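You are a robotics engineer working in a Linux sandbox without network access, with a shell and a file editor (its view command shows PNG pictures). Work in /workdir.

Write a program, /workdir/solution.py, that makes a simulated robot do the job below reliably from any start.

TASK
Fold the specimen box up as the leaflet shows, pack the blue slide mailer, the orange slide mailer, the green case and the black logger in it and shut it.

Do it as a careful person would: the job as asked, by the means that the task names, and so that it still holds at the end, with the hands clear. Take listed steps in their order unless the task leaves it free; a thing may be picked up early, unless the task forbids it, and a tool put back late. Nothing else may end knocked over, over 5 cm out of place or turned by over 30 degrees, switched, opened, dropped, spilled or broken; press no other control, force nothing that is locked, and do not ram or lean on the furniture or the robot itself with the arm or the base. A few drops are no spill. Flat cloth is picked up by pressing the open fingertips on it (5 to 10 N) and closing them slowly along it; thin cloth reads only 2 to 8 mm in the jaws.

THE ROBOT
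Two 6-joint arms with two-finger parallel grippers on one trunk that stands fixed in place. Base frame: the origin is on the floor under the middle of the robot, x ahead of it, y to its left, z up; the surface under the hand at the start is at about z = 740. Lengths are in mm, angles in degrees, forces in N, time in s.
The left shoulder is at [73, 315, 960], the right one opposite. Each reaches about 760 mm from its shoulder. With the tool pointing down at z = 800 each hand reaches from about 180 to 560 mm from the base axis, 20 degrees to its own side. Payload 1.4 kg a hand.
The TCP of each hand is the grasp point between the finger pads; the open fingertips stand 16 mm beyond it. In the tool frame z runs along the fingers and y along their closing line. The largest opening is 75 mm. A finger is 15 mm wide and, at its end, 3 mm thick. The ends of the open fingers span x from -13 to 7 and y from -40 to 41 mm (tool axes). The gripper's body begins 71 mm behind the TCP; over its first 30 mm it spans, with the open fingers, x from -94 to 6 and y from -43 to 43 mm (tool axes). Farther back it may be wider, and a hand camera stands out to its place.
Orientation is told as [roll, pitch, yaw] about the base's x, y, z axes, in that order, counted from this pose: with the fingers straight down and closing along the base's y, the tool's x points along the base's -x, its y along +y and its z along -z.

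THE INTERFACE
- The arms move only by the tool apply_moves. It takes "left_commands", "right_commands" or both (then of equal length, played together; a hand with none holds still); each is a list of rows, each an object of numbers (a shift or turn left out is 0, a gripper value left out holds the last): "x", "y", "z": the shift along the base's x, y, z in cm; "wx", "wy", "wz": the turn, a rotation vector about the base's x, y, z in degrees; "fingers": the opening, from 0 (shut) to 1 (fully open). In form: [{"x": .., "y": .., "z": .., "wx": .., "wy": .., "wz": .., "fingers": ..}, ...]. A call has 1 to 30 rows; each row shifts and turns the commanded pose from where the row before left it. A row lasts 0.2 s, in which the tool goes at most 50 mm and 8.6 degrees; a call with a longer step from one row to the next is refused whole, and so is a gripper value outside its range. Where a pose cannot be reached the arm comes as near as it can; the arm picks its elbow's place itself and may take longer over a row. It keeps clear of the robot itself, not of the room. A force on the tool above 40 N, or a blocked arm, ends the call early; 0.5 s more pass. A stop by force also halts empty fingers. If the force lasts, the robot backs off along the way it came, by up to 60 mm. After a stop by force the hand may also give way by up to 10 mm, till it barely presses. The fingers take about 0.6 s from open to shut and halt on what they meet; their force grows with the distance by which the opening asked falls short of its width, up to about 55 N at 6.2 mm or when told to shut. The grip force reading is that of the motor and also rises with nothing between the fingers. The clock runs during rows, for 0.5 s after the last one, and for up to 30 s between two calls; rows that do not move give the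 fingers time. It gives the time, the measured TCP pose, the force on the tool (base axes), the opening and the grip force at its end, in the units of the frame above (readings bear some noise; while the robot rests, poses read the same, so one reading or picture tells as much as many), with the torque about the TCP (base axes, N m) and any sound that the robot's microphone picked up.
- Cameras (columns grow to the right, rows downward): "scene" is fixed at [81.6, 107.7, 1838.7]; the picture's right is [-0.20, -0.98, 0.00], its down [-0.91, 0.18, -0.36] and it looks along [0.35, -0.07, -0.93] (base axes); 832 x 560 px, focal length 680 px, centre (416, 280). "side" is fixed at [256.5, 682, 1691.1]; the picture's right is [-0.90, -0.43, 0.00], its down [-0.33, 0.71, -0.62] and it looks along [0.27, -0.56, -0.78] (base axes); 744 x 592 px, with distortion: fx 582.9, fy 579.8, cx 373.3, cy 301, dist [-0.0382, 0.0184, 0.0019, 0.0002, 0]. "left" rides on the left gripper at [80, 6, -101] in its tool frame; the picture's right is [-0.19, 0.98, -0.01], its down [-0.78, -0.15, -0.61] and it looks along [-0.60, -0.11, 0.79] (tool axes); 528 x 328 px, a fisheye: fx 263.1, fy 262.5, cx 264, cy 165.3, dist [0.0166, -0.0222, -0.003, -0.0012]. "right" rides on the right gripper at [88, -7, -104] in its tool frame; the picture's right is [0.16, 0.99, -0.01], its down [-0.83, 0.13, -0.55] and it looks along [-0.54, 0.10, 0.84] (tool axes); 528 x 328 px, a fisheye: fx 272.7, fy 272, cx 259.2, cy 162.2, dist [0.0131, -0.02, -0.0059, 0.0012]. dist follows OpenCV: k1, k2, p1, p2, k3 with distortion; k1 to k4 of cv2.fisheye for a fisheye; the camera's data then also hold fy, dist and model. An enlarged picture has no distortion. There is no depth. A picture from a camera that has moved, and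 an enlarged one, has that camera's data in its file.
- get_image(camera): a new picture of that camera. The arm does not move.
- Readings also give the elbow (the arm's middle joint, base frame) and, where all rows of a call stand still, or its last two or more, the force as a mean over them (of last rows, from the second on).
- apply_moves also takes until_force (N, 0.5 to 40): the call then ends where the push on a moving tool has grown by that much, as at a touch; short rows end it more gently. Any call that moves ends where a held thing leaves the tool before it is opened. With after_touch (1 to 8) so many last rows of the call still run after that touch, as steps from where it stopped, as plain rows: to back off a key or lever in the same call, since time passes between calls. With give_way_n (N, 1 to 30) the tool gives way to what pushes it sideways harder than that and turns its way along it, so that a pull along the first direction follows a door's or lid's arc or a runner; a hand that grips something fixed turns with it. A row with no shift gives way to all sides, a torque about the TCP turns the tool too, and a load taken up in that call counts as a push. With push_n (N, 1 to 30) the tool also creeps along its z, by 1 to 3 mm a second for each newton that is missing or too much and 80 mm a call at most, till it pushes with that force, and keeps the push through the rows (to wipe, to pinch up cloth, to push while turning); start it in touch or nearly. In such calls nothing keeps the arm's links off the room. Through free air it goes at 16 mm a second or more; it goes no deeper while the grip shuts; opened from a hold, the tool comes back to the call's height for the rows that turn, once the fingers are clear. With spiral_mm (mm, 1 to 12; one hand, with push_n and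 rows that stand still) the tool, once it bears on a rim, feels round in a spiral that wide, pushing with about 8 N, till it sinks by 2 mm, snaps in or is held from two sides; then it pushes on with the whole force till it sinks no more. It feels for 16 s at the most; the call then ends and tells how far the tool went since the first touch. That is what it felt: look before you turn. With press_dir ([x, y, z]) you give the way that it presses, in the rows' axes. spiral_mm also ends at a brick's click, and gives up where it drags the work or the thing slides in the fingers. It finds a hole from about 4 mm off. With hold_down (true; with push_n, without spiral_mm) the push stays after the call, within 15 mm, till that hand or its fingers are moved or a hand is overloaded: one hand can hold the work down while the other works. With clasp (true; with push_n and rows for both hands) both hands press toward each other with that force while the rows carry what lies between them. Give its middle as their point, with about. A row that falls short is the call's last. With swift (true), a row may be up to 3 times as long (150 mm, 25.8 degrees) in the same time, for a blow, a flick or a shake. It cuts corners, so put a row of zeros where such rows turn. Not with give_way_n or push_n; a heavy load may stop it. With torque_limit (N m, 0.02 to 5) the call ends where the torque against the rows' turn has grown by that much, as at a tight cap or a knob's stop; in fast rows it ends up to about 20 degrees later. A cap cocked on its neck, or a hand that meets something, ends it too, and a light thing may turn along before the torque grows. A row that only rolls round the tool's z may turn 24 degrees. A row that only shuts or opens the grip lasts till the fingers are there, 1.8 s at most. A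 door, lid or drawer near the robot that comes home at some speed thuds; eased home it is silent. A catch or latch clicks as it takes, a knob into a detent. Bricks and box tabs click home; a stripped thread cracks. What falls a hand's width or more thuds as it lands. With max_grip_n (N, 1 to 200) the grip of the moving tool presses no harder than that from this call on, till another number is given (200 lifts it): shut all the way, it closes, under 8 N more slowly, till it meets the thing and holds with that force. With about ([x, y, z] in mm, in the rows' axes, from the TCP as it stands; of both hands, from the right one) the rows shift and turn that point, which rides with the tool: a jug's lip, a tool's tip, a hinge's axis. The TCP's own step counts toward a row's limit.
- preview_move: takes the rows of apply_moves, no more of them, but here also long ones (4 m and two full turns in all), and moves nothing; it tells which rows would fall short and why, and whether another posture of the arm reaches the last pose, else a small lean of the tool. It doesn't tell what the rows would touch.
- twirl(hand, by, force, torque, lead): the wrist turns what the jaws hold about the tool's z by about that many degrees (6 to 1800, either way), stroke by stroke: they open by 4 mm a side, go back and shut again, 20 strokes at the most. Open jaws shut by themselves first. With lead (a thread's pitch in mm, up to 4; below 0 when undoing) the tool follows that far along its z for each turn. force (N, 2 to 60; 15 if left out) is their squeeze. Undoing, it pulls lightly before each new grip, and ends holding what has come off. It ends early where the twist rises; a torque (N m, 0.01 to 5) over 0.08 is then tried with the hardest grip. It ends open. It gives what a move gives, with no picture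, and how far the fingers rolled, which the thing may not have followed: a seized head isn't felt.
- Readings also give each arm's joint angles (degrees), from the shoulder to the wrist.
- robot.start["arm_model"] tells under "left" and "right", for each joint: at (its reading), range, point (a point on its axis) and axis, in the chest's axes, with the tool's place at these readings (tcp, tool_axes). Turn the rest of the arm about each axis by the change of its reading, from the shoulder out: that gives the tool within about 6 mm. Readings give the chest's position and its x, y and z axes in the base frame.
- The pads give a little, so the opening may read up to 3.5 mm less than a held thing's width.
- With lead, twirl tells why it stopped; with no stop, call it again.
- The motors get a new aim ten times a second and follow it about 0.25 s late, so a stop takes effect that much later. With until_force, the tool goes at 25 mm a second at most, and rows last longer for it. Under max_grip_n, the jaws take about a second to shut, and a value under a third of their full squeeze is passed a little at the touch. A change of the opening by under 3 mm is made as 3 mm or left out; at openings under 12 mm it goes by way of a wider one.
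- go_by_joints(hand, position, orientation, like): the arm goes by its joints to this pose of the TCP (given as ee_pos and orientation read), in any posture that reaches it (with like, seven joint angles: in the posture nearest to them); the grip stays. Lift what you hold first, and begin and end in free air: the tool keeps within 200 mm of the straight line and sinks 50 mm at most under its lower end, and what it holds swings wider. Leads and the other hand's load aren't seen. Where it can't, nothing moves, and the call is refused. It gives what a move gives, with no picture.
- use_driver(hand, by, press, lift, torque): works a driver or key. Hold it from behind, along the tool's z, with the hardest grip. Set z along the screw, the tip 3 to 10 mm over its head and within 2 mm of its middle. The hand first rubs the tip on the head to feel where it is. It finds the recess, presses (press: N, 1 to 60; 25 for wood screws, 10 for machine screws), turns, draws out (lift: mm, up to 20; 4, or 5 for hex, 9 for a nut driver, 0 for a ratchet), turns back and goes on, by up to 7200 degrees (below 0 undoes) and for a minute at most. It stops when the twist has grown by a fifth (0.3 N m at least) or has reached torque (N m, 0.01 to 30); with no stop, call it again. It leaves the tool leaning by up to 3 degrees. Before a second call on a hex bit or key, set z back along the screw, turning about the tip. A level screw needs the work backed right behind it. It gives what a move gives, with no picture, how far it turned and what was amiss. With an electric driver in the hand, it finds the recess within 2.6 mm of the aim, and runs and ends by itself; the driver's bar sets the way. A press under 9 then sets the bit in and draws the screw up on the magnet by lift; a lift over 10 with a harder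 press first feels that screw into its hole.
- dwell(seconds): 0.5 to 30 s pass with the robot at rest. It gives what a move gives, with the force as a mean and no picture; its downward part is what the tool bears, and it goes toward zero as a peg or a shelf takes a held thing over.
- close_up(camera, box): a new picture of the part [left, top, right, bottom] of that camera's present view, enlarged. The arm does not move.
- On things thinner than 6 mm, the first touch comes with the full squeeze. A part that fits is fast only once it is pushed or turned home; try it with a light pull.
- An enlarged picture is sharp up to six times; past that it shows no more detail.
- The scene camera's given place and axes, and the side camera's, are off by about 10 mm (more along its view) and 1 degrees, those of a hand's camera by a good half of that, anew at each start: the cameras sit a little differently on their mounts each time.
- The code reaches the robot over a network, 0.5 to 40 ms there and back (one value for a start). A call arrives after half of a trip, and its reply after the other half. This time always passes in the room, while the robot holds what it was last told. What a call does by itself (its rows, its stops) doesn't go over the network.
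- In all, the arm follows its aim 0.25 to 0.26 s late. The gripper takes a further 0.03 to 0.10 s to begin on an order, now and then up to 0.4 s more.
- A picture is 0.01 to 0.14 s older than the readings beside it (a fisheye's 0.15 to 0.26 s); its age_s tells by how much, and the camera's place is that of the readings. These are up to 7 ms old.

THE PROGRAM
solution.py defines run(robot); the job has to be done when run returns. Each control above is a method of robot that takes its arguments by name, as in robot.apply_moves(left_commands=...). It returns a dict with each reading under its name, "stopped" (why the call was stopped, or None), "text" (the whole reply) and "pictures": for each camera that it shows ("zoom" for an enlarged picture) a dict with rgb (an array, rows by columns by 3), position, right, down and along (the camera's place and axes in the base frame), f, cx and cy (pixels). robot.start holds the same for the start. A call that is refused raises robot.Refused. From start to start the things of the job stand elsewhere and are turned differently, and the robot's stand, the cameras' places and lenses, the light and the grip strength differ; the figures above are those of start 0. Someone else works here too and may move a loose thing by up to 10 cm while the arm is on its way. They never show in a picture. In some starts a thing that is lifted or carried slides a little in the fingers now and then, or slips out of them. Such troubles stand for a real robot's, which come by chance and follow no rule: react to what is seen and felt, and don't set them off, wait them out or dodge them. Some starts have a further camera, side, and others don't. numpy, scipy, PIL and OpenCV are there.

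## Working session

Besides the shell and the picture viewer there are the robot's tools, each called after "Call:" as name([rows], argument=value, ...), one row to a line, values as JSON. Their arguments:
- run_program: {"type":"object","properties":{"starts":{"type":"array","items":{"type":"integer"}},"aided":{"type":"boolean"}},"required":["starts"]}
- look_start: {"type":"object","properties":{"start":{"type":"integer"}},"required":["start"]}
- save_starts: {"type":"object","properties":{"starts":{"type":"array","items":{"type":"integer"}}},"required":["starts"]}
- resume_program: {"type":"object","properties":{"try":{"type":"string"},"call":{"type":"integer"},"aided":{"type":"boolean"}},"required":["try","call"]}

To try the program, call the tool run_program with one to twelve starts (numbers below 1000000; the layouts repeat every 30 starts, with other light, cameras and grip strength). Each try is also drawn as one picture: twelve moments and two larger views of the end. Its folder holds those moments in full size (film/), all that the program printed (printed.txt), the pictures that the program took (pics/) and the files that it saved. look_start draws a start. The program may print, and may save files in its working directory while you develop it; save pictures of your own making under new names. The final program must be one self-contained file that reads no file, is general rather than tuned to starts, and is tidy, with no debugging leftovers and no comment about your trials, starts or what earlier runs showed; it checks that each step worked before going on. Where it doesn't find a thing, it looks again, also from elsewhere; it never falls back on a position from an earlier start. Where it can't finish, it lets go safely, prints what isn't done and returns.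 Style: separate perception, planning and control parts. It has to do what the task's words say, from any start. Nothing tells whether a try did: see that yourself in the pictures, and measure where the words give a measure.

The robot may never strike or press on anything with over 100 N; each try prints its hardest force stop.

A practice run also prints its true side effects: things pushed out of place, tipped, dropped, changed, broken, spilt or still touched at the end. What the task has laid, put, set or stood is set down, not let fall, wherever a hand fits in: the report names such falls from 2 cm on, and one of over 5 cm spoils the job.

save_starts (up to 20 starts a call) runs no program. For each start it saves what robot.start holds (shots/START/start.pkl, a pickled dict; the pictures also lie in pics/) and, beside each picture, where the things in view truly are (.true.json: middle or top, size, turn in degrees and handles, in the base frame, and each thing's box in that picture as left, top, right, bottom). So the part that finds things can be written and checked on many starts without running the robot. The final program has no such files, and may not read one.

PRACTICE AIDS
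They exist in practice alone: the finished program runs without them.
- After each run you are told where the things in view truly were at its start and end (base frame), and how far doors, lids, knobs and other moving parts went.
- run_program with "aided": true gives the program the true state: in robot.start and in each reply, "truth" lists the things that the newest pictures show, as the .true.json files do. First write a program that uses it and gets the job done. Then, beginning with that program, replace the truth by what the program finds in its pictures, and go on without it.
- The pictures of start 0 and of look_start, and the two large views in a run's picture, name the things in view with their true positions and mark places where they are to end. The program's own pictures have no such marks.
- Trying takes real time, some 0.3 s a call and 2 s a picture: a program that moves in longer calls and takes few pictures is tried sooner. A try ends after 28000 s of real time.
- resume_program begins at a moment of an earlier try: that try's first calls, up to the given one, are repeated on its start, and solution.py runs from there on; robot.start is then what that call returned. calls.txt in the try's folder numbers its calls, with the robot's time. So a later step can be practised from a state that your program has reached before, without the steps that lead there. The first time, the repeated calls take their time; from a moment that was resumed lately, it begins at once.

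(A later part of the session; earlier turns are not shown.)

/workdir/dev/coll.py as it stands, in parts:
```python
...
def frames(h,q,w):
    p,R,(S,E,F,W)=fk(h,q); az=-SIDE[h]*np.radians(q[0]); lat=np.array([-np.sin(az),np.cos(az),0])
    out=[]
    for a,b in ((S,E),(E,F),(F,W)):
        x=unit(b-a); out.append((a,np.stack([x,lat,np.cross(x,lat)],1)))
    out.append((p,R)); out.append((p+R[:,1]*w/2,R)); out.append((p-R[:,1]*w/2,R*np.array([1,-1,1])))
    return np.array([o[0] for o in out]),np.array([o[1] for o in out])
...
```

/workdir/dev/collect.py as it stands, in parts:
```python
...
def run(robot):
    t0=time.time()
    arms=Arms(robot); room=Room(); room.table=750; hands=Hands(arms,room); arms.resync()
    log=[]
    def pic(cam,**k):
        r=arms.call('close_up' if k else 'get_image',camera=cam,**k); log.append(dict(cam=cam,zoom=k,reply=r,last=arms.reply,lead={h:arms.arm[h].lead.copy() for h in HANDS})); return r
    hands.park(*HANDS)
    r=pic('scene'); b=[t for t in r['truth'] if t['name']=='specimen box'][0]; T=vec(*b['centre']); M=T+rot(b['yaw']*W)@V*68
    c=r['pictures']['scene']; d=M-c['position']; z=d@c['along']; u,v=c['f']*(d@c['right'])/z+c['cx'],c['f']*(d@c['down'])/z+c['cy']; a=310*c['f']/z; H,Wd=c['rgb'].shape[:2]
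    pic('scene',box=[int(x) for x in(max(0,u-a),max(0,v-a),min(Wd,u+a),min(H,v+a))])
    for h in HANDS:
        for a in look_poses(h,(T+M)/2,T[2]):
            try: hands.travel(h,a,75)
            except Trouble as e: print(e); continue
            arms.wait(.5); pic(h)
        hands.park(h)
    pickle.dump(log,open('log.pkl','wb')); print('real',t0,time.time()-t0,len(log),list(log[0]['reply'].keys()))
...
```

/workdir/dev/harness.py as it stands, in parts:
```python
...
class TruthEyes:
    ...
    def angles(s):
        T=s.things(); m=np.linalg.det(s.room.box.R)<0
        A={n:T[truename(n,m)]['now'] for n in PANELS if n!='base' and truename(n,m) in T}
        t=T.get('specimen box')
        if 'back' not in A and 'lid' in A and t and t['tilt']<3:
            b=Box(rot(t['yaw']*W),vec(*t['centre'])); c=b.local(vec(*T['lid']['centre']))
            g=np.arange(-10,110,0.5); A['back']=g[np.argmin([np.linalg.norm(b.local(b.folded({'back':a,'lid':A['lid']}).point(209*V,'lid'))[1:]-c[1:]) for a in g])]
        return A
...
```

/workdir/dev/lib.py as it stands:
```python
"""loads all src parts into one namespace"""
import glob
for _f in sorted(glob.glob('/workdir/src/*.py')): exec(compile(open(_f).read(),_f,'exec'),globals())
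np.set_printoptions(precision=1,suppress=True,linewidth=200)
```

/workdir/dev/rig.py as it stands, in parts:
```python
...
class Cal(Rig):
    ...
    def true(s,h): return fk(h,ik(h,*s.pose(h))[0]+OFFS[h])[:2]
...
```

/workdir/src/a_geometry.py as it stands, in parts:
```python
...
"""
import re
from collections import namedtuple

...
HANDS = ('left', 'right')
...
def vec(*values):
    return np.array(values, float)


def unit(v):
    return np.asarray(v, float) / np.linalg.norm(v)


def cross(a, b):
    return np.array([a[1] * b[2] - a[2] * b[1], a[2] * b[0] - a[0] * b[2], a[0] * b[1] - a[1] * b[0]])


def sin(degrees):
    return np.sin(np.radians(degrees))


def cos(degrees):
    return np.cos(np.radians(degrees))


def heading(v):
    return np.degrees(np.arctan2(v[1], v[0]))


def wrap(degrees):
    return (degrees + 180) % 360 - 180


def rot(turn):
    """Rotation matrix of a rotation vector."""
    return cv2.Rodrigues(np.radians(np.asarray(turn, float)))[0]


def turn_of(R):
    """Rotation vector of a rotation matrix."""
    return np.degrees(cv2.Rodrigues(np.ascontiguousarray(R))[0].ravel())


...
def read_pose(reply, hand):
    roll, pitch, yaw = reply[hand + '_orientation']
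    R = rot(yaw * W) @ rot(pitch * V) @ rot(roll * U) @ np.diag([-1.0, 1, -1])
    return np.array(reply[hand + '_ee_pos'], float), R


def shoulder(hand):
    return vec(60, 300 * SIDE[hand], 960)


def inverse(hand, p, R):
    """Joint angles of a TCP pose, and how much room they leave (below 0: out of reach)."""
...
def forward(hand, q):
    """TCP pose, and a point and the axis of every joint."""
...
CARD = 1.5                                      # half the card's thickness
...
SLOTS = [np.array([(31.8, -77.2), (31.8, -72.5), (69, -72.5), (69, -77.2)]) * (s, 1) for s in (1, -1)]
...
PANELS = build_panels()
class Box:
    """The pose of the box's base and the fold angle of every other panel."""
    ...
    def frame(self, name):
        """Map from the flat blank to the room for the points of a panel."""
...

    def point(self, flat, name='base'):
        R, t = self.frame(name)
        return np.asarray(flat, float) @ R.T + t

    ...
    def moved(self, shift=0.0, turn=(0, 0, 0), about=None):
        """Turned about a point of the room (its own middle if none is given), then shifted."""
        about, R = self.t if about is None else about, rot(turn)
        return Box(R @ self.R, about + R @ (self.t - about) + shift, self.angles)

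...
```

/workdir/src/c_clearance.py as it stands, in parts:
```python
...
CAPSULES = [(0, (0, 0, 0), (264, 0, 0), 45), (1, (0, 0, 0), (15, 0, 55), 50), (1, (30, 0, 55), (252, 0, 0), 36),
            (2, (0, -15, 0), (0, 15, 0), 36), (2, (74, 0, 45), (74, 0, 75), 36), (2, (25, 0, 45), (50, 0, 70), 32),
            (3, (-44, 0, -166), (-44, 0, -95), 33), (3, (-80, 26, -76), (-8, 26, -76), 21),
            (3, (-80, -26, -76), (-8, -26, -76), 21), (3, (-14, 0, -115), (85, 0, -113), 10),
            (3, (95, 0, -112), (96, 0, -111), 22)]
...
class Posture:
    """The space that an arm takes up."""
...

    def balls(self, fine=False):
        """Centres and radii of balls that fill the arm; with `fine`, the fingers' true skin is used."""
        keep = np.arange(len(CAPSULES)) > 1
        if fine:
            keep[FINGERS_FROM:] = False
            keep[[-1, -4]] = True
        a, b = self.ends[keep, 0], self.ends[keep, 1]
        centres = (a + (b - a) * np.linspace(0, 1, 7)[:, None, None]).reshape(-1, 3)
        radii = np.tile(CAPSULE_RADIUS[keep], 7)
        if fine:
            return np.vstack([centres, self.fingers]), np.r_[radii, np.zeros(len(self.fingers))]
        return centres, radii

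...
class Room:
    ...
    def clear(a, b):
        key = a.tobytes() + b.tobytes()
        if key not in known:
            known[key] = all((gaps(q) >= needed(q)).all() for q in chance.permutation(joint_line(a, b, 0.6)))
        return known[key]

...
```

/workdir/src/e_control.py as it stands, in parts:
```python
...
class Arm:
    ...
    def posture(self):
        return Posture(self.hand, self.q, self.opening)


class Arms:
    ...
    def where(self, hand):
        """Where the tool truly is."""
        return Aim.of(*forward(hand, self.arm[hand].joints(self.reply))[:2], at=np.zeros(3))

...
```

View /workdir/pics/m.png

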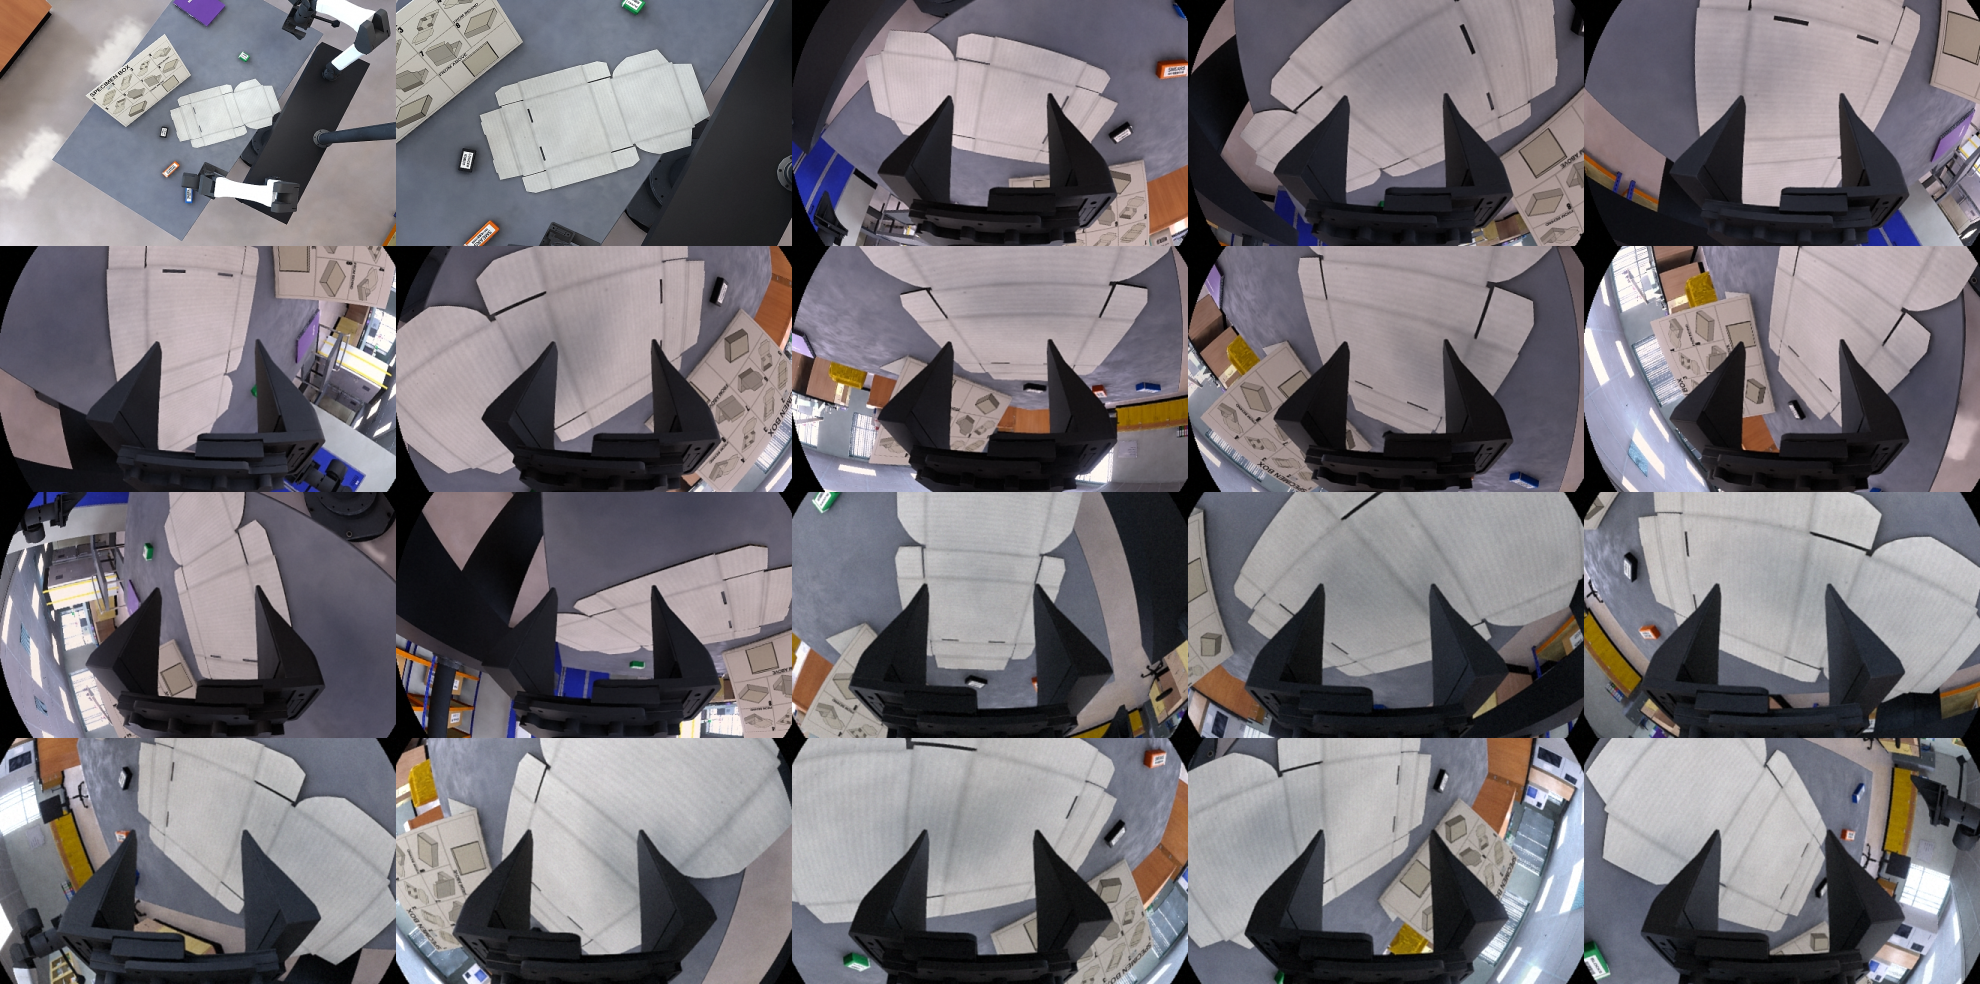

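```bash
cd /workdir; cat > src/b1_views.py <<'E'
# ======================================================================================
# Perception: pictures, and the box's edges in them
# ======================================================================================

DIRECTIONS = 16                                 # edge directions that are told apart
FULL_CONTRAST = 0.09                            # step in log brightness per pixel that counts as a sure edge


class View:
    """A picture and the camera that took it."""

    def __init__(self, picture):
        self.R = rot(turn_of(np.stack([picture['right'], picture['down'], picture['along']], 1)))
        self.t = np.array(picture['position'], float)
        self.focal = vec(picture['f'], picture.get('fy', picture['f']))
        self.centre = vec(picture['cx'], picture['cy']) - 0.5
        self.fisheye = picture['dist'] if picture.get('model') == 'fisheye' else None
        self.rgb = np.asarray(picture['rgb'], np.float32)
        self.light = cv2.GaussianBlur(np.log(self.rgb @ np.float32([0.2, 0.4, 0.4]) + 25), (0, 0), 0.8)
        self.free = np.pad(np.ones(np.subtract(self.light.shape, 6), np.uint8), 3)      # 0 where nothing is seen
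        self._edge_maps = {}

    def placed(self, R, t):
        view = copy.copy(self)
        view.R, view.t = R, t
        return view

    def nudged(self, turn, shift=0.0, about=None):
        about, R = self.t if about is None else about, rot(turn)
        return self.placed(R @ self.R, about + R @ (self.t - about) + shift)

    def project(self, points):
        local = (points - self.t) @ self.R
        if self.fisheye is None:
            return local[..., :2] / np.maximum(local[..., 2:], 1) * self.focal + self.centre
        radius = np.hypot(local[..., :1], local[..., 1:2]) + 1e-9
        angle = np.minimum(np.arctan2(radius, local[..., 2:]), 1.45)
        bent = angle * np.polyval([*self.fisheye[::-1], 1], angle ** 2)
        return local[..., :2] / radius * bent * self.focal + self.centre

    def scale(self, points):
        """Pixels per mm."""
        return self.focal[0] / np.linalg.norm(points - self.t, axis=-1)

    def cells(self, pixels):
        """Rows and columns; what lies outside the picture falls on its rim."""
        rows, columns = self.free.shape
        return (np.clip(pixels[..., 1] + 0.5, 0, rows - 1).astype(int), np.clip(pixels[..., 0] + 0.5, 0, columns - 1).astype(int))

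    def sees(self, points):
        return self.free[self.cells(self.project(points))] > 0

    def hide(self, posture):
        """Blanks out an arm."""
        centres, radii = posture.balls(fine=True, whole=True)
        ahead = (centres - self.t) @ self.R[:, 2] > np.maximum(0.3 * np.linalg.norm(centres - self.t, axis=1), 1.6 * radii + 12)
        centres, radii = centres[ahead], radii[ahead]
        margin = 7 if self.fisheye is None else 4
        for (x, y), radius in zip(self.project(centres), (radii + margin) * self.scale(centres)):
            cv2.circle(self.free, (int(x), int(y)), int(radius) + 1, 0, -1)
        for finger in np.split(posture.fingers, 2):
            if ((finger - self.t) @ self.R[:, 2]).min() > 30:
                cv2.fillConvexPoly(self.free, cv2.convexHull(self.project(finger).astype(np.int32)), 0)

    def colours(self, points):
        """The colours at a grid of points."""
        pixels = self.project(points).astype(np.float32)
        return cv2.remap(self.rgb, pixels[..., 0], pixels[..., 1], cv2.INTER_LINEAR)

    def edge_maps(self, slack):
        """For each direction, how sure it is that an edge with its dark side on the right runs within `slack` pixels."""
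        slack = max(1, int(round(slack)))
        if slack not in self._edge_maps:
            gx, gy = (cv2.Sobel(self.light, cv2.CV_32F, *order, scale=1 / 8 / FULL_CONTRAST) * self.free for order in ((1, 0), (0, 1)))
            maps = []
            for angle in np.arange(DIRECTIONS) * 360 / DIRECTIONS:
                c, s = float(cos(angle)), float(sin(angle))
                fall = s * gx - c * gy
                sure = np.clip(np.abs(fall) - 1.5 * np.abs(c * gx + s * gy) - 0.1, 0, 1) * np.where(fall > 0, 1, 0.5).astype(np.float32)
                maps.append(cv2.blur(cv2.dilate(sure, np.ones((slack | 1,) * 2, np.uint8)), (slack + 1 | 1,) * 2))
            self._edge_maps[slack] = np.array(maps)
        return self._edge_maps[slack]

    def support(self, points, tangents, slack):
        """How well edges in these places (the last but one axis runs over them) agree with the picture."""
        if not points.shape[-2]:
            return np.zeros(points.shape[:-2])
        pixels = self.project(points)
        run = self.project(points + tangents) - pixels
        direction = np.rint(np.arctan2(run[..., 1], run[..., 0]) * (DIRECTIONS / 2 / np.pi)).astype(int) % DIRECTIONS
        cells = self.cells(pixels)
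        return ((self.edge_maps(slack)[(direction, *cells)] - 0.25) * self.free[cells]).sum(-1)


def sample_edges(spacing=5.0):
    """Points along all cuts and creases: panel, flat point, way out of the panel, and crease (-1 for a cut)."""
    samples = []
    for index, (name, panel) in enumerate(PANELS.items()):
        sense = np.sign(cv2.contourArea(panel.outline.astype(np.float32), oriented=True))
        loops = [(panel.outline, sense)] + [(slot, s) for slot, s in zip(SLOTS, (1, -1)) if name == 'base']
        joined = [other for other in PANELS if PANELS[other].parent == name or other == name != 'base']
        for loop, sense in loops:
            for a, b in zip(loop, np.roll(loop, -1, 0)):
                length = np.linalg.norm(b - a)
                out = sense * cross(vec(*b - a, 0), W) / length
                for k in np.linspace(2.5, length - 2.5, int(length / spacing)) / length:
                    point = vec(*a + k * (b - a), 0)
                    creases = [PANEL_NAMES.index(other) for other in joined
                               if abs((point - PANELS[other].hinge) @ PANELS[other].out) < 0.3]
                    samples.append((index, point, out, creases[0] if creases else -1))
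    return [np.array(column) for column in zip(*samples)]


PANEL_NAMES = list(PANELS)
PANEL_LOW, PANEL_HIGH = (np.array([pick(panel.outline, 0) for panel in PANELS.values()]) for pick in (np.min, np.max))
EDGE_PANEL, EDGE_POINT, EDGE_OUT, EDGE_CREASE = sample_edges()


class Edges:
    """The edges of the box that a view shows. Their tangents have the darker side on the right."""

    def __init__(self, box, view):
        R, t = box.frames()
        eyes = np.einsum('kji,kj->ki', R, view.t - t)                   # the camera in each panel's flat coordinates
        ray = eyes[EDGE_PANEL] - EDGE_POINT
        ray /= np.linalg.norm(ray, axis=1, keepdims=True)
        face = np.where(ray[:, 2:] > 0, 1, -1)
        bend = np.where(EDGE_CREASE < 0, 0, np.array(list(box.angles.values()))[EDGE_CREASE])
        corner = EDGE_POINT + face * CARD * (W - np.tan(np.radians(np.clip(bend, -90, 90) / 2))[:, None] * EDGE_OUT)
        shows = (EDGE_CREASE < 0) | (np.abs(bend) > 25)
        end_on = (EDGE_CREASE < 0) & ((ray * EDGE_OUT).sum(1) > 0.75)   # both rims of these cuts show
        run = np.linalg.det(box.R) * face * np.cross(W, EDGE_OUT)
        self.panel = np.r_[EDGE_PANEL[shows], EDGE_PANEL[end_on]]
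        self.flat = np.r_[corner[shows], (EDGE_POINT - face * CARD * W)[end_on]]
        points = self.points(box)
        keep = view.sees(points)
        local = (points[None, keep] - t[:, None]) @ R
        share = local[..., 2] / (local[..., 2] - eyes[:, None, 2] + 1e-9)
        hit = local[..., :2] + share[..., None] * (eyes[:, None, :2] - local[..., :2])
        inside = ((hit > PANEL_LOW[:, None] + 0.5) & (hit < PANEL_HIGH[:, None] - 0.5)).all(-1)
        own = np.arange(len(R))[:, None] == self.panel[keep]
        keep[keep] = ~(inside & (share > 0) & (share < 1) & ~own).any(0)
        self.panel, self.flat = self.panel[keep], self.flat[keep]
        self.where = points[keep]
        self.tangents = np.einsum('nij,nj->ni', R[self.panel], np.r_[run[shows], -run[end_on]][keep])

    def points(self, box):
        R, t = box.frames()
        return np.einsum('nij,nj->ni', R[self.panel], self.flat) + t[self.panel]

    def match(self, view, reach):
        """Looks across every edge, up to `reach` mm, for the likeliest step in brightness."""
        pixels, scale = view.project(self.where), view.scale(self.where)
        run = view.project(self.where + self.tangents) - pixels
        self.normals = run[:, ::-1] * (-1, 1) / (np.linalg.norm(run, axis=1, keepdims=True) + 1e-9)
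        span = np.clip(reach * scale, 1.5, 30)[:, None]
        offsets = np.arange(-np.ceil(span.max(initial=1)) - 1, np.ceil(span.max(initial=1)) + 1.1, 0.5)
        line = pixels[:, None] + offsets[:, None] * self.normals[:, None]
        light = map_coordinates(view.light, [line[..., 1], line[..., 0]], order=1, mode='nearest')
        fall = (light[:, :-2] - light[:, 2:]) / FULL_CONTRAST
        step = np.abs(np.diff(np.exp(light), axis=1))
        step = step[:, 1:] + step[:, :-1]
        before, here, after, offsets = step[:, :-2], step[:, 1:-1], step[:, 2:], offsets[2:-2]
        sure = (np.sqrt(np.minimum(np.abs(fall), 2)) * np.where(fall > 0, 1, 0.5) * (np.abs(fall) > 0.2))[:, 1:-1]
        sure *= (here > before) & (here >= after) & (view.free[view.cells(line[:, 2:-2])] > 0) & (np.abs(offsets) <= span)
        best = np.arange(len(sure)), np.argmax(sure * (1 - 0.5 * (offsets / span) ** 2), axis=1)
        between = 0.25 * (before - after)[best] / np.minimum((before - 2 * here + after)[best], -1e-6)
        self.found = pixels + (offsets[best[1]] + np.clip(between, -0.5, 0.5))[:, None] * self.normals
        self.sure, self.noise = np.minimum(sure[best], 1), np.hypot(0.35, 0.3 * scale)
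        self.spread = np.maximum(span[:, 0] / 5 / self.noise, 1.2)
        return self

    def misses(self, box, view):
        """Distances to the matched steps, in units of their noise."""
        return ((view.project(self.points(box)) - self.found) * self.normals).sum(1) / self.noise


Fit = namedtuple('Fit', 'box views edges agree information')


def fit_edges(model, doubts, reaches):
    """Lays the box's edges on those of the pictures.

    `model` makes the box and the views from unknowns that are expected within `doubts` of zero.
    """
    x, doubts = np.zeros(len(doubts)), np.asarray(doubts, float)
    for reach in reaches:
        box, views = model(x)
        edges = [Edges(box, view).match(view, reach) for view in views]

        def misses(values):
            state, cameras = model(values)
            return np.concatenate([e.misses(state, view) for e, view in zip(edges, cameras)])

        sure, spread = (np.concatenate([getattr(e, name) for e in edges]) for name in ('sure', 'spread'))
        miss = misses(x)
        slopes = np.stack([(misses(x + 0.02 * step) - miss) / 0.02 for step in np.eye(len(x))], 1)
        step = np.zeros(len(x))
        for width in (4, 2, 1, 1, 1, 1):
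            weights = 0.1 * sure / (1 + ((miss + slopes @ step) / (width * spread)) ** 2) ** 1.5
            information = slopes.T @ (slopes * weights[:, None])
            step = -np.linalg.solve(information + np.diag(doubts ** -2), slopes.T @ (weights * miss) + x / doubts ** 2)
        x += step
    return Fit(*model(x), edges, sure * (np.abs(misses(x)) < 2.5), information)


def grid(*ranges):
    """All combinations of values, each given by its largest size and its step."""
    axes = [np.arange(-int(most / step), int(most / step) + 1) * step for most, step in ranges]
    return np.stack(np.meshgrid(*axes, indexing='ij'), -1).reshape(-1, len(axes)).astype(float)


def search_pose(box, views, shift, turn, step):
    """The pose on the table, within a shift and a turn of the given one, that the pictures support best."""
    shifts = grid((shift, step), (shift, step), (0, 1))
    seen = [Edges(box, view) for view in views]
    radius = max(np.linalg.norm(e.where - box.t, axis=1).max(initial=100) for e in seen)
    best, most = box, -np.inf
    for (angle,) in grid((turn, np.degrees(1.4 * step / radius))):
        R, support = rot(angle * W), 0
        for view, e in zip(views, seen):
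            some = slice(None, None, 1 + len(e.where) * len(shifts) // 150000)
            points = (e.where[some] - box.t) @ R.T + box.t + shifts[:, None]
            support = support + some.step * view.support(points, e.tangents[some] @ R.T, 1.5 * step * view.scale(box.t))
        if support.max() > most:
            best, most = box.moved(shifts[support.argmax()], angle * W), support.max()
    return best, most


def locate_camera(view, box, turn, shift):
    """The true pose of a camera that sees the box, if it is within about a turn and a shift of the given one."""
    edges = Edges(box, view)
    if turn > 1.5:
        turns = grid(*[(turn, 1.5)] * 3)
        undo = np.array([rot(t) for t in turns])
        support = view.support((edges.where - view.t)[::3] @ undo + view.t, edges.tangents[::3] @ undo, 0.04 * view.focal[0])
        view = view.nudged(turns[support.argmax()])
    return fit_edges(lambda x: (box, [view.nudged(x[:3], x[3:], box.t)]), [turn] * 3 + [shift] * 3, (16, 16, 10, 10, 6, 4, 2.5))
E
python3 - <<'E'
p='/workdir/src/a_geometry.py'; s=open(p).read()
s=s.replace("import re\n","import copy\nimport re\n")
s=s.replace("""    def point(self, flat, name='base'):
        R, t = self.frame(name)""","""    def frames(self):
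        return tuple(map(np.array, zip(*map(self.frame, PANELS))))

    def point(self, flat, name='base'):
        R, t = self.frame(name)""")
open(p,'w').write(s)
p='/workdir/src/c_clearance.py'; s=open(p).read()
s=s.replace('''    def balls(self, fine=False):
        """Centres and radii of balls that fill the arm; with `fine`, the fingers' true skin is used."""
        keep = np.arange(len(CAPSULES)) > 1''','''    def balls(self, fine=False, whole=False):
        """Centres and radii of balls that fill the arm from the elbow on; with `fine`, the fingers' true skin is used."""
        keep = np.arange(len(CAPSULES)) > (-1 if whole else 1)''')
open(p,'w').write(s)
E
cat > dev/see.py <<'E'
from lib import *
import pickle,time,json
def load(s,run='044'): return pickle.load(open(f'/workdir/runs/{run}_start{s}/log.pkl','rb'))
def postures(last,offs=None): return [Posture(h,inverse(h,*read_pose(last,h))[0]+(offs[h] if offs else 0),last[h+'_grip_width']) for h in HANDS]
def view_of(e):
    v=View(list(e['reply']['pictures'].values())[0])
    for P in postures(e['last']): v.hide(P)
    return v
def true_box(truth):
    b=[t for t in truth if t['name']=='specimen box'][0]; c=vec(*b['centre']); yaw=b['yaw']
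    ys=[wrap(heading(vec(*t['centre'])-c)-(90 if t['name'].endswith(('lid','flap')) else -90)-yaw) for t in truth if t['name'].endswith(('lid','flap','inner wall'))]
    return Box(rot((yaw+(np.mean(ys) if ys else 0))*W),c)
def overlay(v,box=None,e=None,agree=None):
    im=np.clip(v.rgb[...,::-1],0,255).astype(np.uint8).copy(); im[v.free==0]=im[v.free==0]*0.6+np.array([90,0,0])
    if box is not None:
        e=e or Edges(box,v)
        for k,p in enumerate(v.project(e.points(box))): cv2.circle(im,(int(p[0]*8),int(p[1]*8)),8,(0,255,0) if agree is None or agree[k]>.3 else (0,0,255),-1,cv2.LINE_AA,3)
    return im
def sheet(ims,cols=4,w=480,path='/workdir/pics/m.png'):
    h=int(w*ims[0].shape[0]/ims[0].shape[1]); ims=[cv2.resize(i,(w,h),interpolation=cv2.INTER_AREA) for i in ims]
    while len(ims)%cols: ims.append(0*ims[0])
    cv2.imwrite(path,np.vstack([np.hstack(ims[i:i+cols]) for i in range(0,len(ims),cols)]))
E
cat > dev/t11.py <<'E'
from see import *
for s in range(30):
    st=pickle.load(open(f'/workdir/shots/{s}/start.pkl','rb')); tb=true_box(json.load(open(f'/workdir/shots/{s}/pics/000_scene.true.json'))['things'])
    t0=time.time(); v=View(st['pictures']['scene'])
    C=[search_pose(Box(rot(a*W),vec(450,70,741)),[v],260,90,12) for a in (0,180)]
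    for P in postures(st): v.hide(P)
    v._edge_maps.clear()
    C=[search_pose(b,[v],20,4,4) for b,_ in C]
    b,m=max(C,key=lambda c:c[1])
    f=fit_edges(lambda x:(b.moved(x[:3],x[3]*W),[v]),[20,20,20,5],(10,6,4,3))
    print(s,(f.box.t-tb.t).round(1),round(wrap(heading(f.box.R[:,0])-heading(tb.R[:,0])),1),[round(c[1]) for c in C],f.agree.mean().round(2),len(f.agree),round(time.time()-t0,1))
E
cd dev; python3 t11.py
```

```text
0 [ -6.2  -1.3 -13.8] 0.7 [220, 95] 1.0 409 2.5
1 [-0.4  0.9 -1.4] -0.4 [248, 99] 1.0 409 1.9
2 [ 0.2  6.6 -2.1] -0.0 [211, 80] 0.98 409 1.8
3 [22.5 21.9 -0.3] -0.5 [99, 204] 0.98 331 1.8
4 [  8.2  10.1 -19.2] -0.3 [60, 160] 0.99 350 1.8
5 [-12.4  11.5  -6.7] -0.1 [97, 197] 1.0 268 1.8
6 [16.   2.3  4.8] -0.4 [127, 272] 0.99 377 1.8
7 [-8.9 -8.6 -2.7] -0.7 [37, 174] 0.97 283 1.8
8 [-10.8   4.3  11.8] -0.3 [74, 188] 1.0 380 1.8
9 [-19.5 -23.4   3.1] -0.3 [40, 236] 0.95 358 1.8
10 [-7.4 13.2  9.9] 1.3 [50, 192] 0.99 330 1.8
11 [ -7.8  -5.8 -16.3] 0.3 [51, 102] 0.88 270 1.8
12 [ -5.  -11.4   7.6] -0.9 [297, 130] 1.0 409 1.9
13 [ -9.3 -13.1  13.5] 0.2 [236, 73] 0.98 409 1.8
14 [13.1 27.9 -1.3] 0.4 [107, 212] 0.98 338 2.0
15 [ -4.7   1.4 -16.1] 0.1 [83, 227] 0.99 395 2.0
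16 [  9.7  -4.3 -13.9] -1.0 [190, 26] 1.0 325 1.8
17 [14.5 -7.8  4. ] -0.1 [126, 288] 0.97 409 1.8
18 [  5.4 -13.1 -10.1] 0.3 [97, 208] 0.99 351 1.8
19 [-3.1  2.  -1.5] -0.3 [82, 220] 1.0 334 1.8
20 [-1.6  9.5  2.5] -0.5 [113, 234] 1.0 323 1.8
21 [-9.2 -8.  -3.7] 0.5 [96, 199] 1.0 296 1.7
22 [18.4 16.9 -3.4] 0.1 [46, 258] 0.99 357 1.9
23 [ -5.5 -15.1  -2.9] -0.2 [62, 202] 0.98 294 2.0
24 [-1.  -3.  19.2] 0.8 [89, 187] 1.0 328 2.0
25 [ -4.8   5.6 -15.7] 1.3 [115, 235] 1.0 373 1.9
26 [-13.3 -25.9  -4.5] -0.1 [98, 184] 0.96 288 1.8
27 [-22.8  -3.6  15.6] -1.6 [79, 192] 0.98 280 1.9
28 [  6.5 -10.2   8.2] 0.0 [52, 163] 0.92 336 1.8
29 [1.7 1.9 2.3] 1.2 [67, 185] 1.0 338 1.9
```

```bash
cd /workdir/dev; cat > t12.py <<'E'
from see import *
out={}
for s in (0,1,2,3,5,7,8,12,13,18,21,23):
    L=load(s); t0=time.time(); v=view_of(L[0])
    b,m=max([search_pose(search_pose(Box(rot(a*W),vec(450,70,741)),[v],260,90,12)[0],[v],20,4,4) for a in (0,180)],key=lambda c:c[1])
    z=view_of(L[1]); f=fit_edges(lambda x:(b.moved(x[:3],x[3]*W),[z]),[20,20,20,5],(10,6,4,3)); b=f.box
    fs=locate_camera(z,b,1,5); D=[]; ims=[]
    for e in L[2:]:
        v=view_of(e); f=locate_camera(v,b,10.5,25); h=e['cam']; p,R=read_pose(e['last'],h); c=f.views[0]
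        D.append(dict(h=h,q=inverse(h,p,R)[0],mR=R.T@v.R,mt=R.T@(v.t-p),R=c.R,t=c.t,info=f.information,agree=f.agree.mean(),n=len(f.agree),lead=e['lead'][h]))
        ims.append(overlay(c,b,f.edges[0],f.agree))
    tb=true_box(L[-1]['reply']['truth']+L[0]['reply']['truth'])
    print(s,round(time.time()-t0,1),fs.agree.mean().round(2),' '.join(f"{d['agree']*100:.0f}/{d['n']}" for d in D))
    out[s]=dict(b=(b.R,b.t),tb=(tb.R,tb.t),D=D,scene=(z.R,z.t,fs.views[0].R,fs.views[0].t))
    if s==18: sheet(ims[:12])
pickle.dump(out,open('/workdir/pics/cal.pkl','wb'))
E
python3 t12.py
```

```text
0 4.9 1.0 96/285 98/222 97/215 92/299 94/217 92/332 96/233 94/242 94/375 94/291 100/337 99/181 98/282 100/356 93/228 92/365 97/286 94/278 100/299 95/332
1 4.4 1.0 100/306 99/215 98/198 97/291 96/210 97/294 99/205 100/231 98/304 98/288 100/261 100/168 99/255 99/315 97/188 96/333 99/240 98/242 100/304 100/337
2 4.1 0.99 98/241 99/210 96/191 97/256 99/137 93/376 91/273 96/277 97/364 91/295 88/327 89/157 85/214 84/278 94/208 91/258 97/210 95/229 89/294 85/329
3 3.9 1.0 99/302 100/273 99/185 98/219 100/272 97/249 100/207 99/268 97/264 92/341 93/285 96/282 100/286 95/333 90/227 98/340 95/318 97/311 97/318
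5 3.9 1.0 100/331 99/186 99/232 99/300 97/223 92/280 98/225 96/246 98/301 99/306 98/222 100/204 99/171 98/220 94/190 95/330 99/250 98/258 98/351 95/289
7 3.8 0.99 92/303 93/277 98/154 93/262 92/206 96/271 97/228 94/234 89/288 92/339 86/274 86/238 98/293 93/353 90/182 96/192 91/273 95/269 93/303
8 3.9 1.0 100/326 99/181 100/246 100/304 98/237 98/292 98/228 97/240 99/302 100/332 95/258 98/224 98/227 95/306 94/224 40/303 35/295 93/277 93/361 92/297
12 3.9 1.0 98/326 98/244 100/233 98/293 46/247 41/319 100/234 97/266 96/360 96/289 98/255 96/164 99/247 100/278 91/179 97/230 90/245 99/287 98/341
13 4.6 0.99 97/289 99/228 100/207 97/301 35/226 95/356 100/273 97/267 97/348 97/295 100/270 61/117 98/235 100/282 95/191 96/300 98/231 97/227 99/282 98/341
18 4.4 1.0 98/306 99/292 86/162 96/244 99/245 99/257 95/233 98/274 93/273 95/320 96/252 97/228 99/260 96/302 89/164 100/183 98/249 97/287 95/334
21 3.8 0.99 87/300 95/253 98/112 96/218 94/144 98/300 99/198 98/173 98/240 99/264 93/255 93/216 100/287 98/336 94/228 98/280 97/308
23 4.2 1.0 95/315 100/189 97/192 100/238 96/180 86/276 95/219 98/212 95/268 97/333 90/238 94/210 94/217 92/327 91/189 97/162 93/245 90/342 85/291
```

View /workdir/pics/m.png

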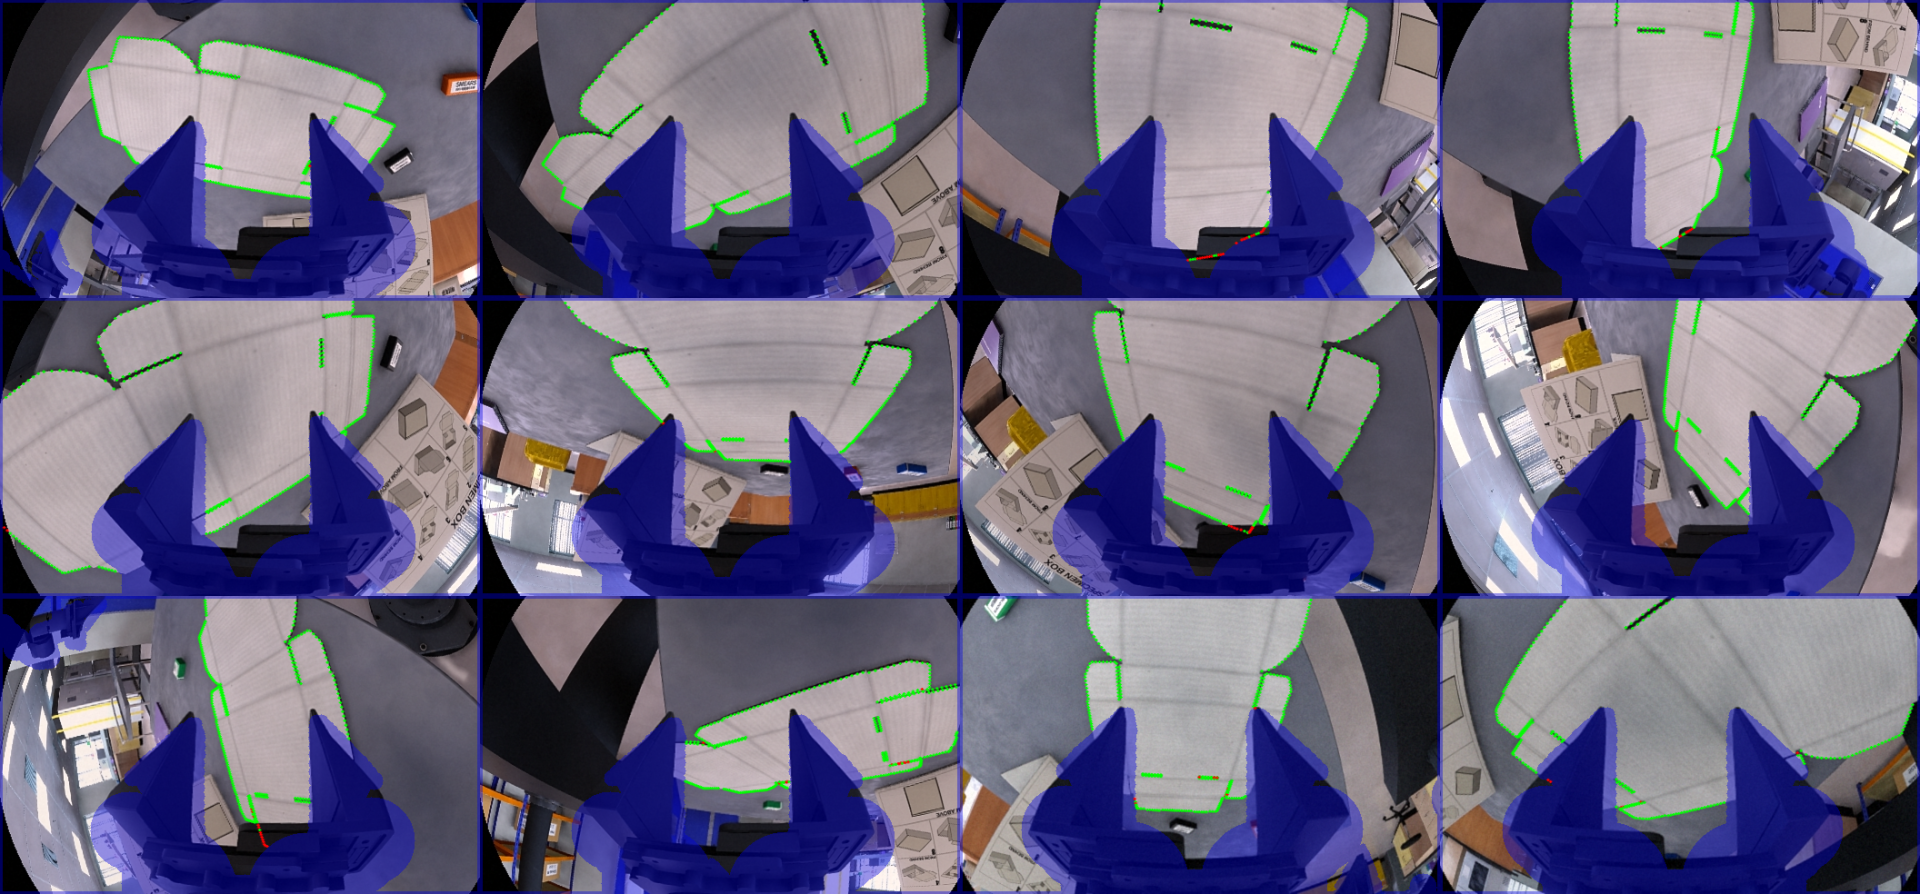

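```bash
cd /workdir/dev; cat > t13.py <<'E'
from see import *
import sys
np.set_printoptions(precision=2)
C=pickle.load(open('/workdir/pics/cal.pkl','rb'))
def gravity(h,q):
    c=forward(h,q); P=c.points
    ms=[((P[1]+P[2])/2,1.45,1),((P[2]+P[3])/2,1.0,2),((P[3]+P[4])/2,.47,3),(P[4],.4,4),(c.p+c.R@vec(-30,0,-85),.65,5)]
    return np.array([sum(cross(x-P[j],-m*9.81*W)@c.axes[j] for x,m,k in ms if k>=j)/1000 for j in range(6)])
def solve(c,sag=np.zeros(6),play=np.zeros(6),free=0):
    b=Box(*c['b']); D=[d for d in c['D'] if d['agree']>.75]
    for d in D: d['g']=gravity(d['h'],d['q'])
    def res(x):
        B=b.moved(x[:3],x[3]*W); G=B.R@b.R.T; o=[]
        for d in D:
            y=x[4:].reshape(2,-1)[int(d['h']=='right')]
            ch=forward(d['h'],d['q']+y[:6]+(sag+free*y[12:18])*d['g']+(play+free*y[18:24])*d['lead']/FRICTION_LAG)
            R=G@d['R']@(rot(y[9:12])@d['mR']).T; p=B.t+G@(d['t']-b.t)-R@(d['mt']+y[6:9])
            o+=[*(p+R@TIP-ch.p-ch.R@TIP),*(3*turn_of(R@ch.R.T))]
        return np.r_[o,x[:4]/[20,20,20,1.5],x[4:]/np.tile([3]*6+[5]*3+[.5]*3+[.1,.1,.1,.3,.3,.3]+[.3]*6,2)]
    o=least_squares(res,np.zeros(52)); return o.x,o.fun[:6*len(D)].reshape(-1,6),b.moved(o.x[:3],o.x[3]*W),D
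if __name__=='__main__':
  for free in (0,1):
    X=[]
    for s,c in C.items():
        x,r,B,D=solve(c,free=free); tb=Box(*c['tb']); X+=list(x[4:].reshape(2,-1))
        print(s,'box err',B.t-tb.t,round(wrap(heading(B.R[:,0])-heading(tb.R[:,0])),2),'res',r.std(0))
    print(np.mean(X,0)); print(np.std(X,0))
E
python3 t13.py
```

```text
0 box err [ 9.06 -8.83 -2.93] -0.99 res [0.78 0.67 1.03 0.38 0.41 0.55]
1 box err [ 2.79  2.04 -1.66] 0.43 res [0.72 0.79 0.95 0.39 0.45 0.53]
2 box err [-4.99 14.01 -1.68] 2.02 res [0.95 0.89 1.04 0.3  0.49 0.64]
3 box err [-2.06  2.95  0.37] 0.27 res [0.66 0.55 0.46 0.33 0.4  0.44]
5 box err [-5.2   6.26 -2.45] 0.61 res [0.73 0.76 1.01 0.46 0.42 0.71]
7 box err [-0.19 -8.95  1.39] -1.59 res [0.78 0.58 0.87 0.46 0.5  0.5 ]
8 box err [ 0.65  5.46 -1.96] 1.13 res [0.76 0.69 0.91 0.39 0.56 0.69]
12 box err [  5.23 -19.48  -0.79] -2.47 res [0.9  0.71 0.87 0.42 0.5  0.58]
13 box err [ 3.06 -9.02 -2.38] -1.21 res [0.6  0.57 0.92 0.5  0.34 0.59]
18 box err [-12.41   2.86   3.12] 0.51 res [1.   0.61 0.99 0.49 0.52 0.62]
21 box err [-12.53  -1.89   3.04] -0.42 res [0.76 0.59 0.92 0.49 0.54 0.67]
23 box err [-0.24 -3.71 -0.82] -0.86 res [0.93 0.73 0.81 0.3  0.49 0.62]
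[ 0.16  0.08  0.37  0.18  0.94  0.39 -1.43  0.27  0.56 -0.02 -0.22 -0.02 -0.    0.   -0.   -0.    0.    0.   -0.   -0.    0.    0.   -0.    0.  ]
[1.26 0.38 0.37 2.1  1.38 2.05 4.17 2.89 3.95 0.37 0.28 0.08 0.   0.   0.   0.   0.   0.   0.   0.   0.   0.   0.   0.  ]
0 box err [ 9.59 -7.9  -1.79] -0.89 res [0.49 0.56 0.9  0.3  0.4  0.45]
1 box err [ 3.04  1.65 -0.35] 0.38 res [0.47 0.47 0.8  0.37 0.36 0.41]
2 box err [-5.52 13.21  0.72] 1.91 res [0.58 0.57 0.55 0.31 0.5  0.55]
3 box err [-2.6   4.17  0.73] 0.42 res [0.37 0.4  0.38 0.33 0.26 0.28]
5 box err [-4.1   7.28 -1.34] 0.71 res [0.59 0.53 0.9  0.3  0.41 0.57]
7 box err [-0.17 -7.2   1.61] -1.35 res [0.46 0.49 0.64 0.4  0.43 0.32]
8 box err [ 1.08  5.96 -1.4 ] 1.2 res [0.43 0.47 0.67 0.27 0.45 0.53]
12 box err [  4.87 -19.08   0.02] -2.34 res [0.54 0.44 0.67 0.4  0.45 0.46]
13 box err [ 3.89 -7.93 -1.34] -1.06 res [0.35 0.37 0.71 0.33 0.33 0.43]
18 box err [-12.31   2.29   3.91] 0.48 res [0.61 0.56 0.74 0.4  0.39 0.46]
21 box err [-12.28  -0.99   3.01] -0.26 res [0.46 0.36 0.68 0.46 0.44 0.53]
23 box err [-0.77 -3.54  0.36] -0.79 res [0.43 0.48 0.54 0.34 0.41 0.48]
[ 0.15 -0.36 -0.01  0.28  0.97  0.4  -1.27  0.28  0.48 -0.01 -0.17 -0.02  0.    0.04  0.05  0.25 -0.07  0.03 -0.1  -0.01  0.   -0.03 -0.01 -0.02]
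[1.23 0.53 0.45 2.09 1.36 2.07 4.15 2.9  3.78 0.36 0.28 0.08 0.   0.03 0.02 0.09 0.1  0.01 0.03 0.03 0.04 0.07 0.04 0.04]
```

```bash
cd /workdir/dev; cat > t14.py <<'E'
from t13 import *
def pred(d,y):
    h=d['h']; ch=forward(h,d['q']+y[:6]+y[12:18]*d['g']+y[18:24]*d['lead']/FRICTION_LAG+y[33:39]*np.tanh(d['g']/.15)); P=ch.points
    p=ch.p+y[24:27]+y[27]*unit(P[2]-P[1])+y[28]*unit(P[3]-P[2])+y[29]*unit(P[4]-P[3]); T=rot(y[30:33]); return shoulder(h)+T@(p-shoulder(h)),T@ch.R
def fit(c,h,sig,mean=0):
    b=Box(*c['b']); B=Box(*c['tb']); G=B.R@b.R.T; D=[d for d in c['D'] if d['agree']>.75 and d['h']==h]; on=sig>0
    for d in D: d['g']=gravity(h,d['q'])
    def full(x): y=np.zeros(39)+mean; y[on]+=x*sig[on]; return y
    def res(x):
        y=full(x); o=[]
        for d in D:
            p1,R1=pred(d,y); R=G@d['R']@(rot(y[9:12])@d['mR']).T; p=B.t+G@(d['t']-b.t)-R@(d['mt']+y[6:9])
            o+=[*(p+R@TIP-p1-R1@TIP),*(4*turn_of(R@R1.T))]
        return np.r_[np.array(o)/.4,x]
    o=least_squares(res,np.zeros(on.sum())); ev=o.cost+.5*np.linalg.slogdet(o.jac.T@o.jac)[1]
    return full(o.x),o.fun[:6*len(D)].reshape(-1,6)*.4,ev
def S(sag=0,play=0,shift=0,links=0,tilt=0,gplay=0): return np.r_[[1,1,1,3,3,3],[5]*3,[.5]*3,sag*vec(0,.1,.1,.3,.3,.3),[play*.2]*6,[shift*5]*3,[links*3]*3,tilt*vec(.5,.5,0),gplay*vec(0,0,0,.3,.3,.3)]
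if __name__=='__main__':
  for kw in ({},dict(shift=1),dict(links=1),dict(sag=1),dict(shift=1,sag=1),dict(shift=1,sag=1,play=1),dict(shift=1,sag=1,gplay=1),dict(shift=1,sag=1,links=1),dict(shift=1,sag=1,tilt=1)):
    O=[fit(c,h,S(**kw)) for c in C.values() for h in HANDS]; Y=np.array([o[0] for o in O]); on=S(**kw)>0
    print(kw,np.vstack([o[1] for o in O]).std(0),round(np.mean([o[2] for o in O]),1)); 
    if 'shift' in kw and 'sag' in kw: print('  ',Y.mean(0)[on]); print('  ',Y.std(0)[on])
E
python3 t14.py
```

```text
{} [1.25 1.27 1.47 0.92 0.96 1.06] 289.6
{'shift': 1} [0.81 0.68 0.91 0.5  0.58 0.81] 148.4
{'links': 1} [0.7  0.88 1.07 0.9  0.93 1.07] 208.0
{'sag': 1} [0.88 1.09 0.93 1.04 0.9  1.02] 225.4
{'shift': 1, 'sag': 1} [0.51 0.68 0.77 0.35 0.51 0.79] 127.8
   [ 0.21 -0.58 -0.14  0.3   1.02  0.46 -1.38  0.26  1.21 -0.02 -0.18 -0.02  0.05  0.09  0.35 -0.13  0.24  1.59  0.63 -0.17]
   [0.44 0.33 0.36 2.14 1.36 2.08 4.24 2.92 4.03 0.37 0.29 0.08 0.02 0.06 0.08 0.35 0.09 8.88 1.62 2.08]
{'shift': 1, 'sag': 1, 'play': 1} [0.45 0.5  0.68 0.36 0.43 0.61] 118.1
   [ 0.15 -0.49 -0.18  0.26  1.01  0.4  -1.23  0.28  0.49 -0.02 -0.17 -0.02  0.05  0.08  0.33 -0.17  0.21 -0.11 -0.02 -0.01 -0.03 -0.02 -0.03  1.34  0.7  -0.48]
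   [0.42 0.39 0.42 2.13 1.34 2.09 4.25 2.93 3.97 0.37 0.29 0.08 0.02 0.06 0.11 0.37 0.1  0.03 0.04 0.05 0.09 0.03 0.04 8.8  1.77 2.16]
{'shift': 1, 'sag': 1, 'gplay': 1} [0.5  0.66 0.75 0.33 0.47 0.76] 126.9
   [ 0.21 -0.61 -0.09  0.28  1.02  0.46 -1.34  0.26  1.15 -0.02 -0.18 -0.02  0.05  0.09  0.31 -0.31  0.04  1.8   0.73 -0.15  0.01  0.08  0.23]
   [0.42 0.31 0.37 2.13 1.35 2.08 4.24 2.92 4.03 0.37 0.29 0.08 0.02 0.06 0.13 0.15 0.01 8.86 1.66 2.13 0.1  0.13 0.08]
{'shift': 1, 'sag': 1, 'links': 1} [0.44 0.68 0.71 0.34 0.45 0.79] 125.3
   [ 0.17 -0.03 -0.41  0.49  1.02  0.42 -1.35  0.21  2.05 -0.02 -0.18 -0.02  0.04  0.02  0.3  -0.07  0.26  0.67 -0.41 -1.47 -0.41 -0.4  -2.63]
   [0.44 0.58 0.43 2.11 1.35 2.08 4.25 2.95 4.74 0.37 0.29 0.08 0.02 0.07 0.08 0.36 0.09 8.13 2.01 2.18 0.96 1.84 1.83]
{'shift': 1, 'sag': 1, 'tilt': 1} [0.54 0.55 0.41 0.28 0.4  0.52] 98.0
   [ 0.32 -0.38  0.18  0.32  0.7   0.7  -1.42  0.19  1.08 -0.05 -0.16 -0.01  0.04  0.05  0.3   0.18  0.21  2.44  0.57 -0.74 -0.22 -0.49]
   [0.43 0.39 0.32 2.13 1.38 2.03 4.22 2.93 4.06 0.37 0.29 0.08 0.02 0.04 0.09 0.09 0.07 9.1  1.57 2.07 0.35 0.24]
```

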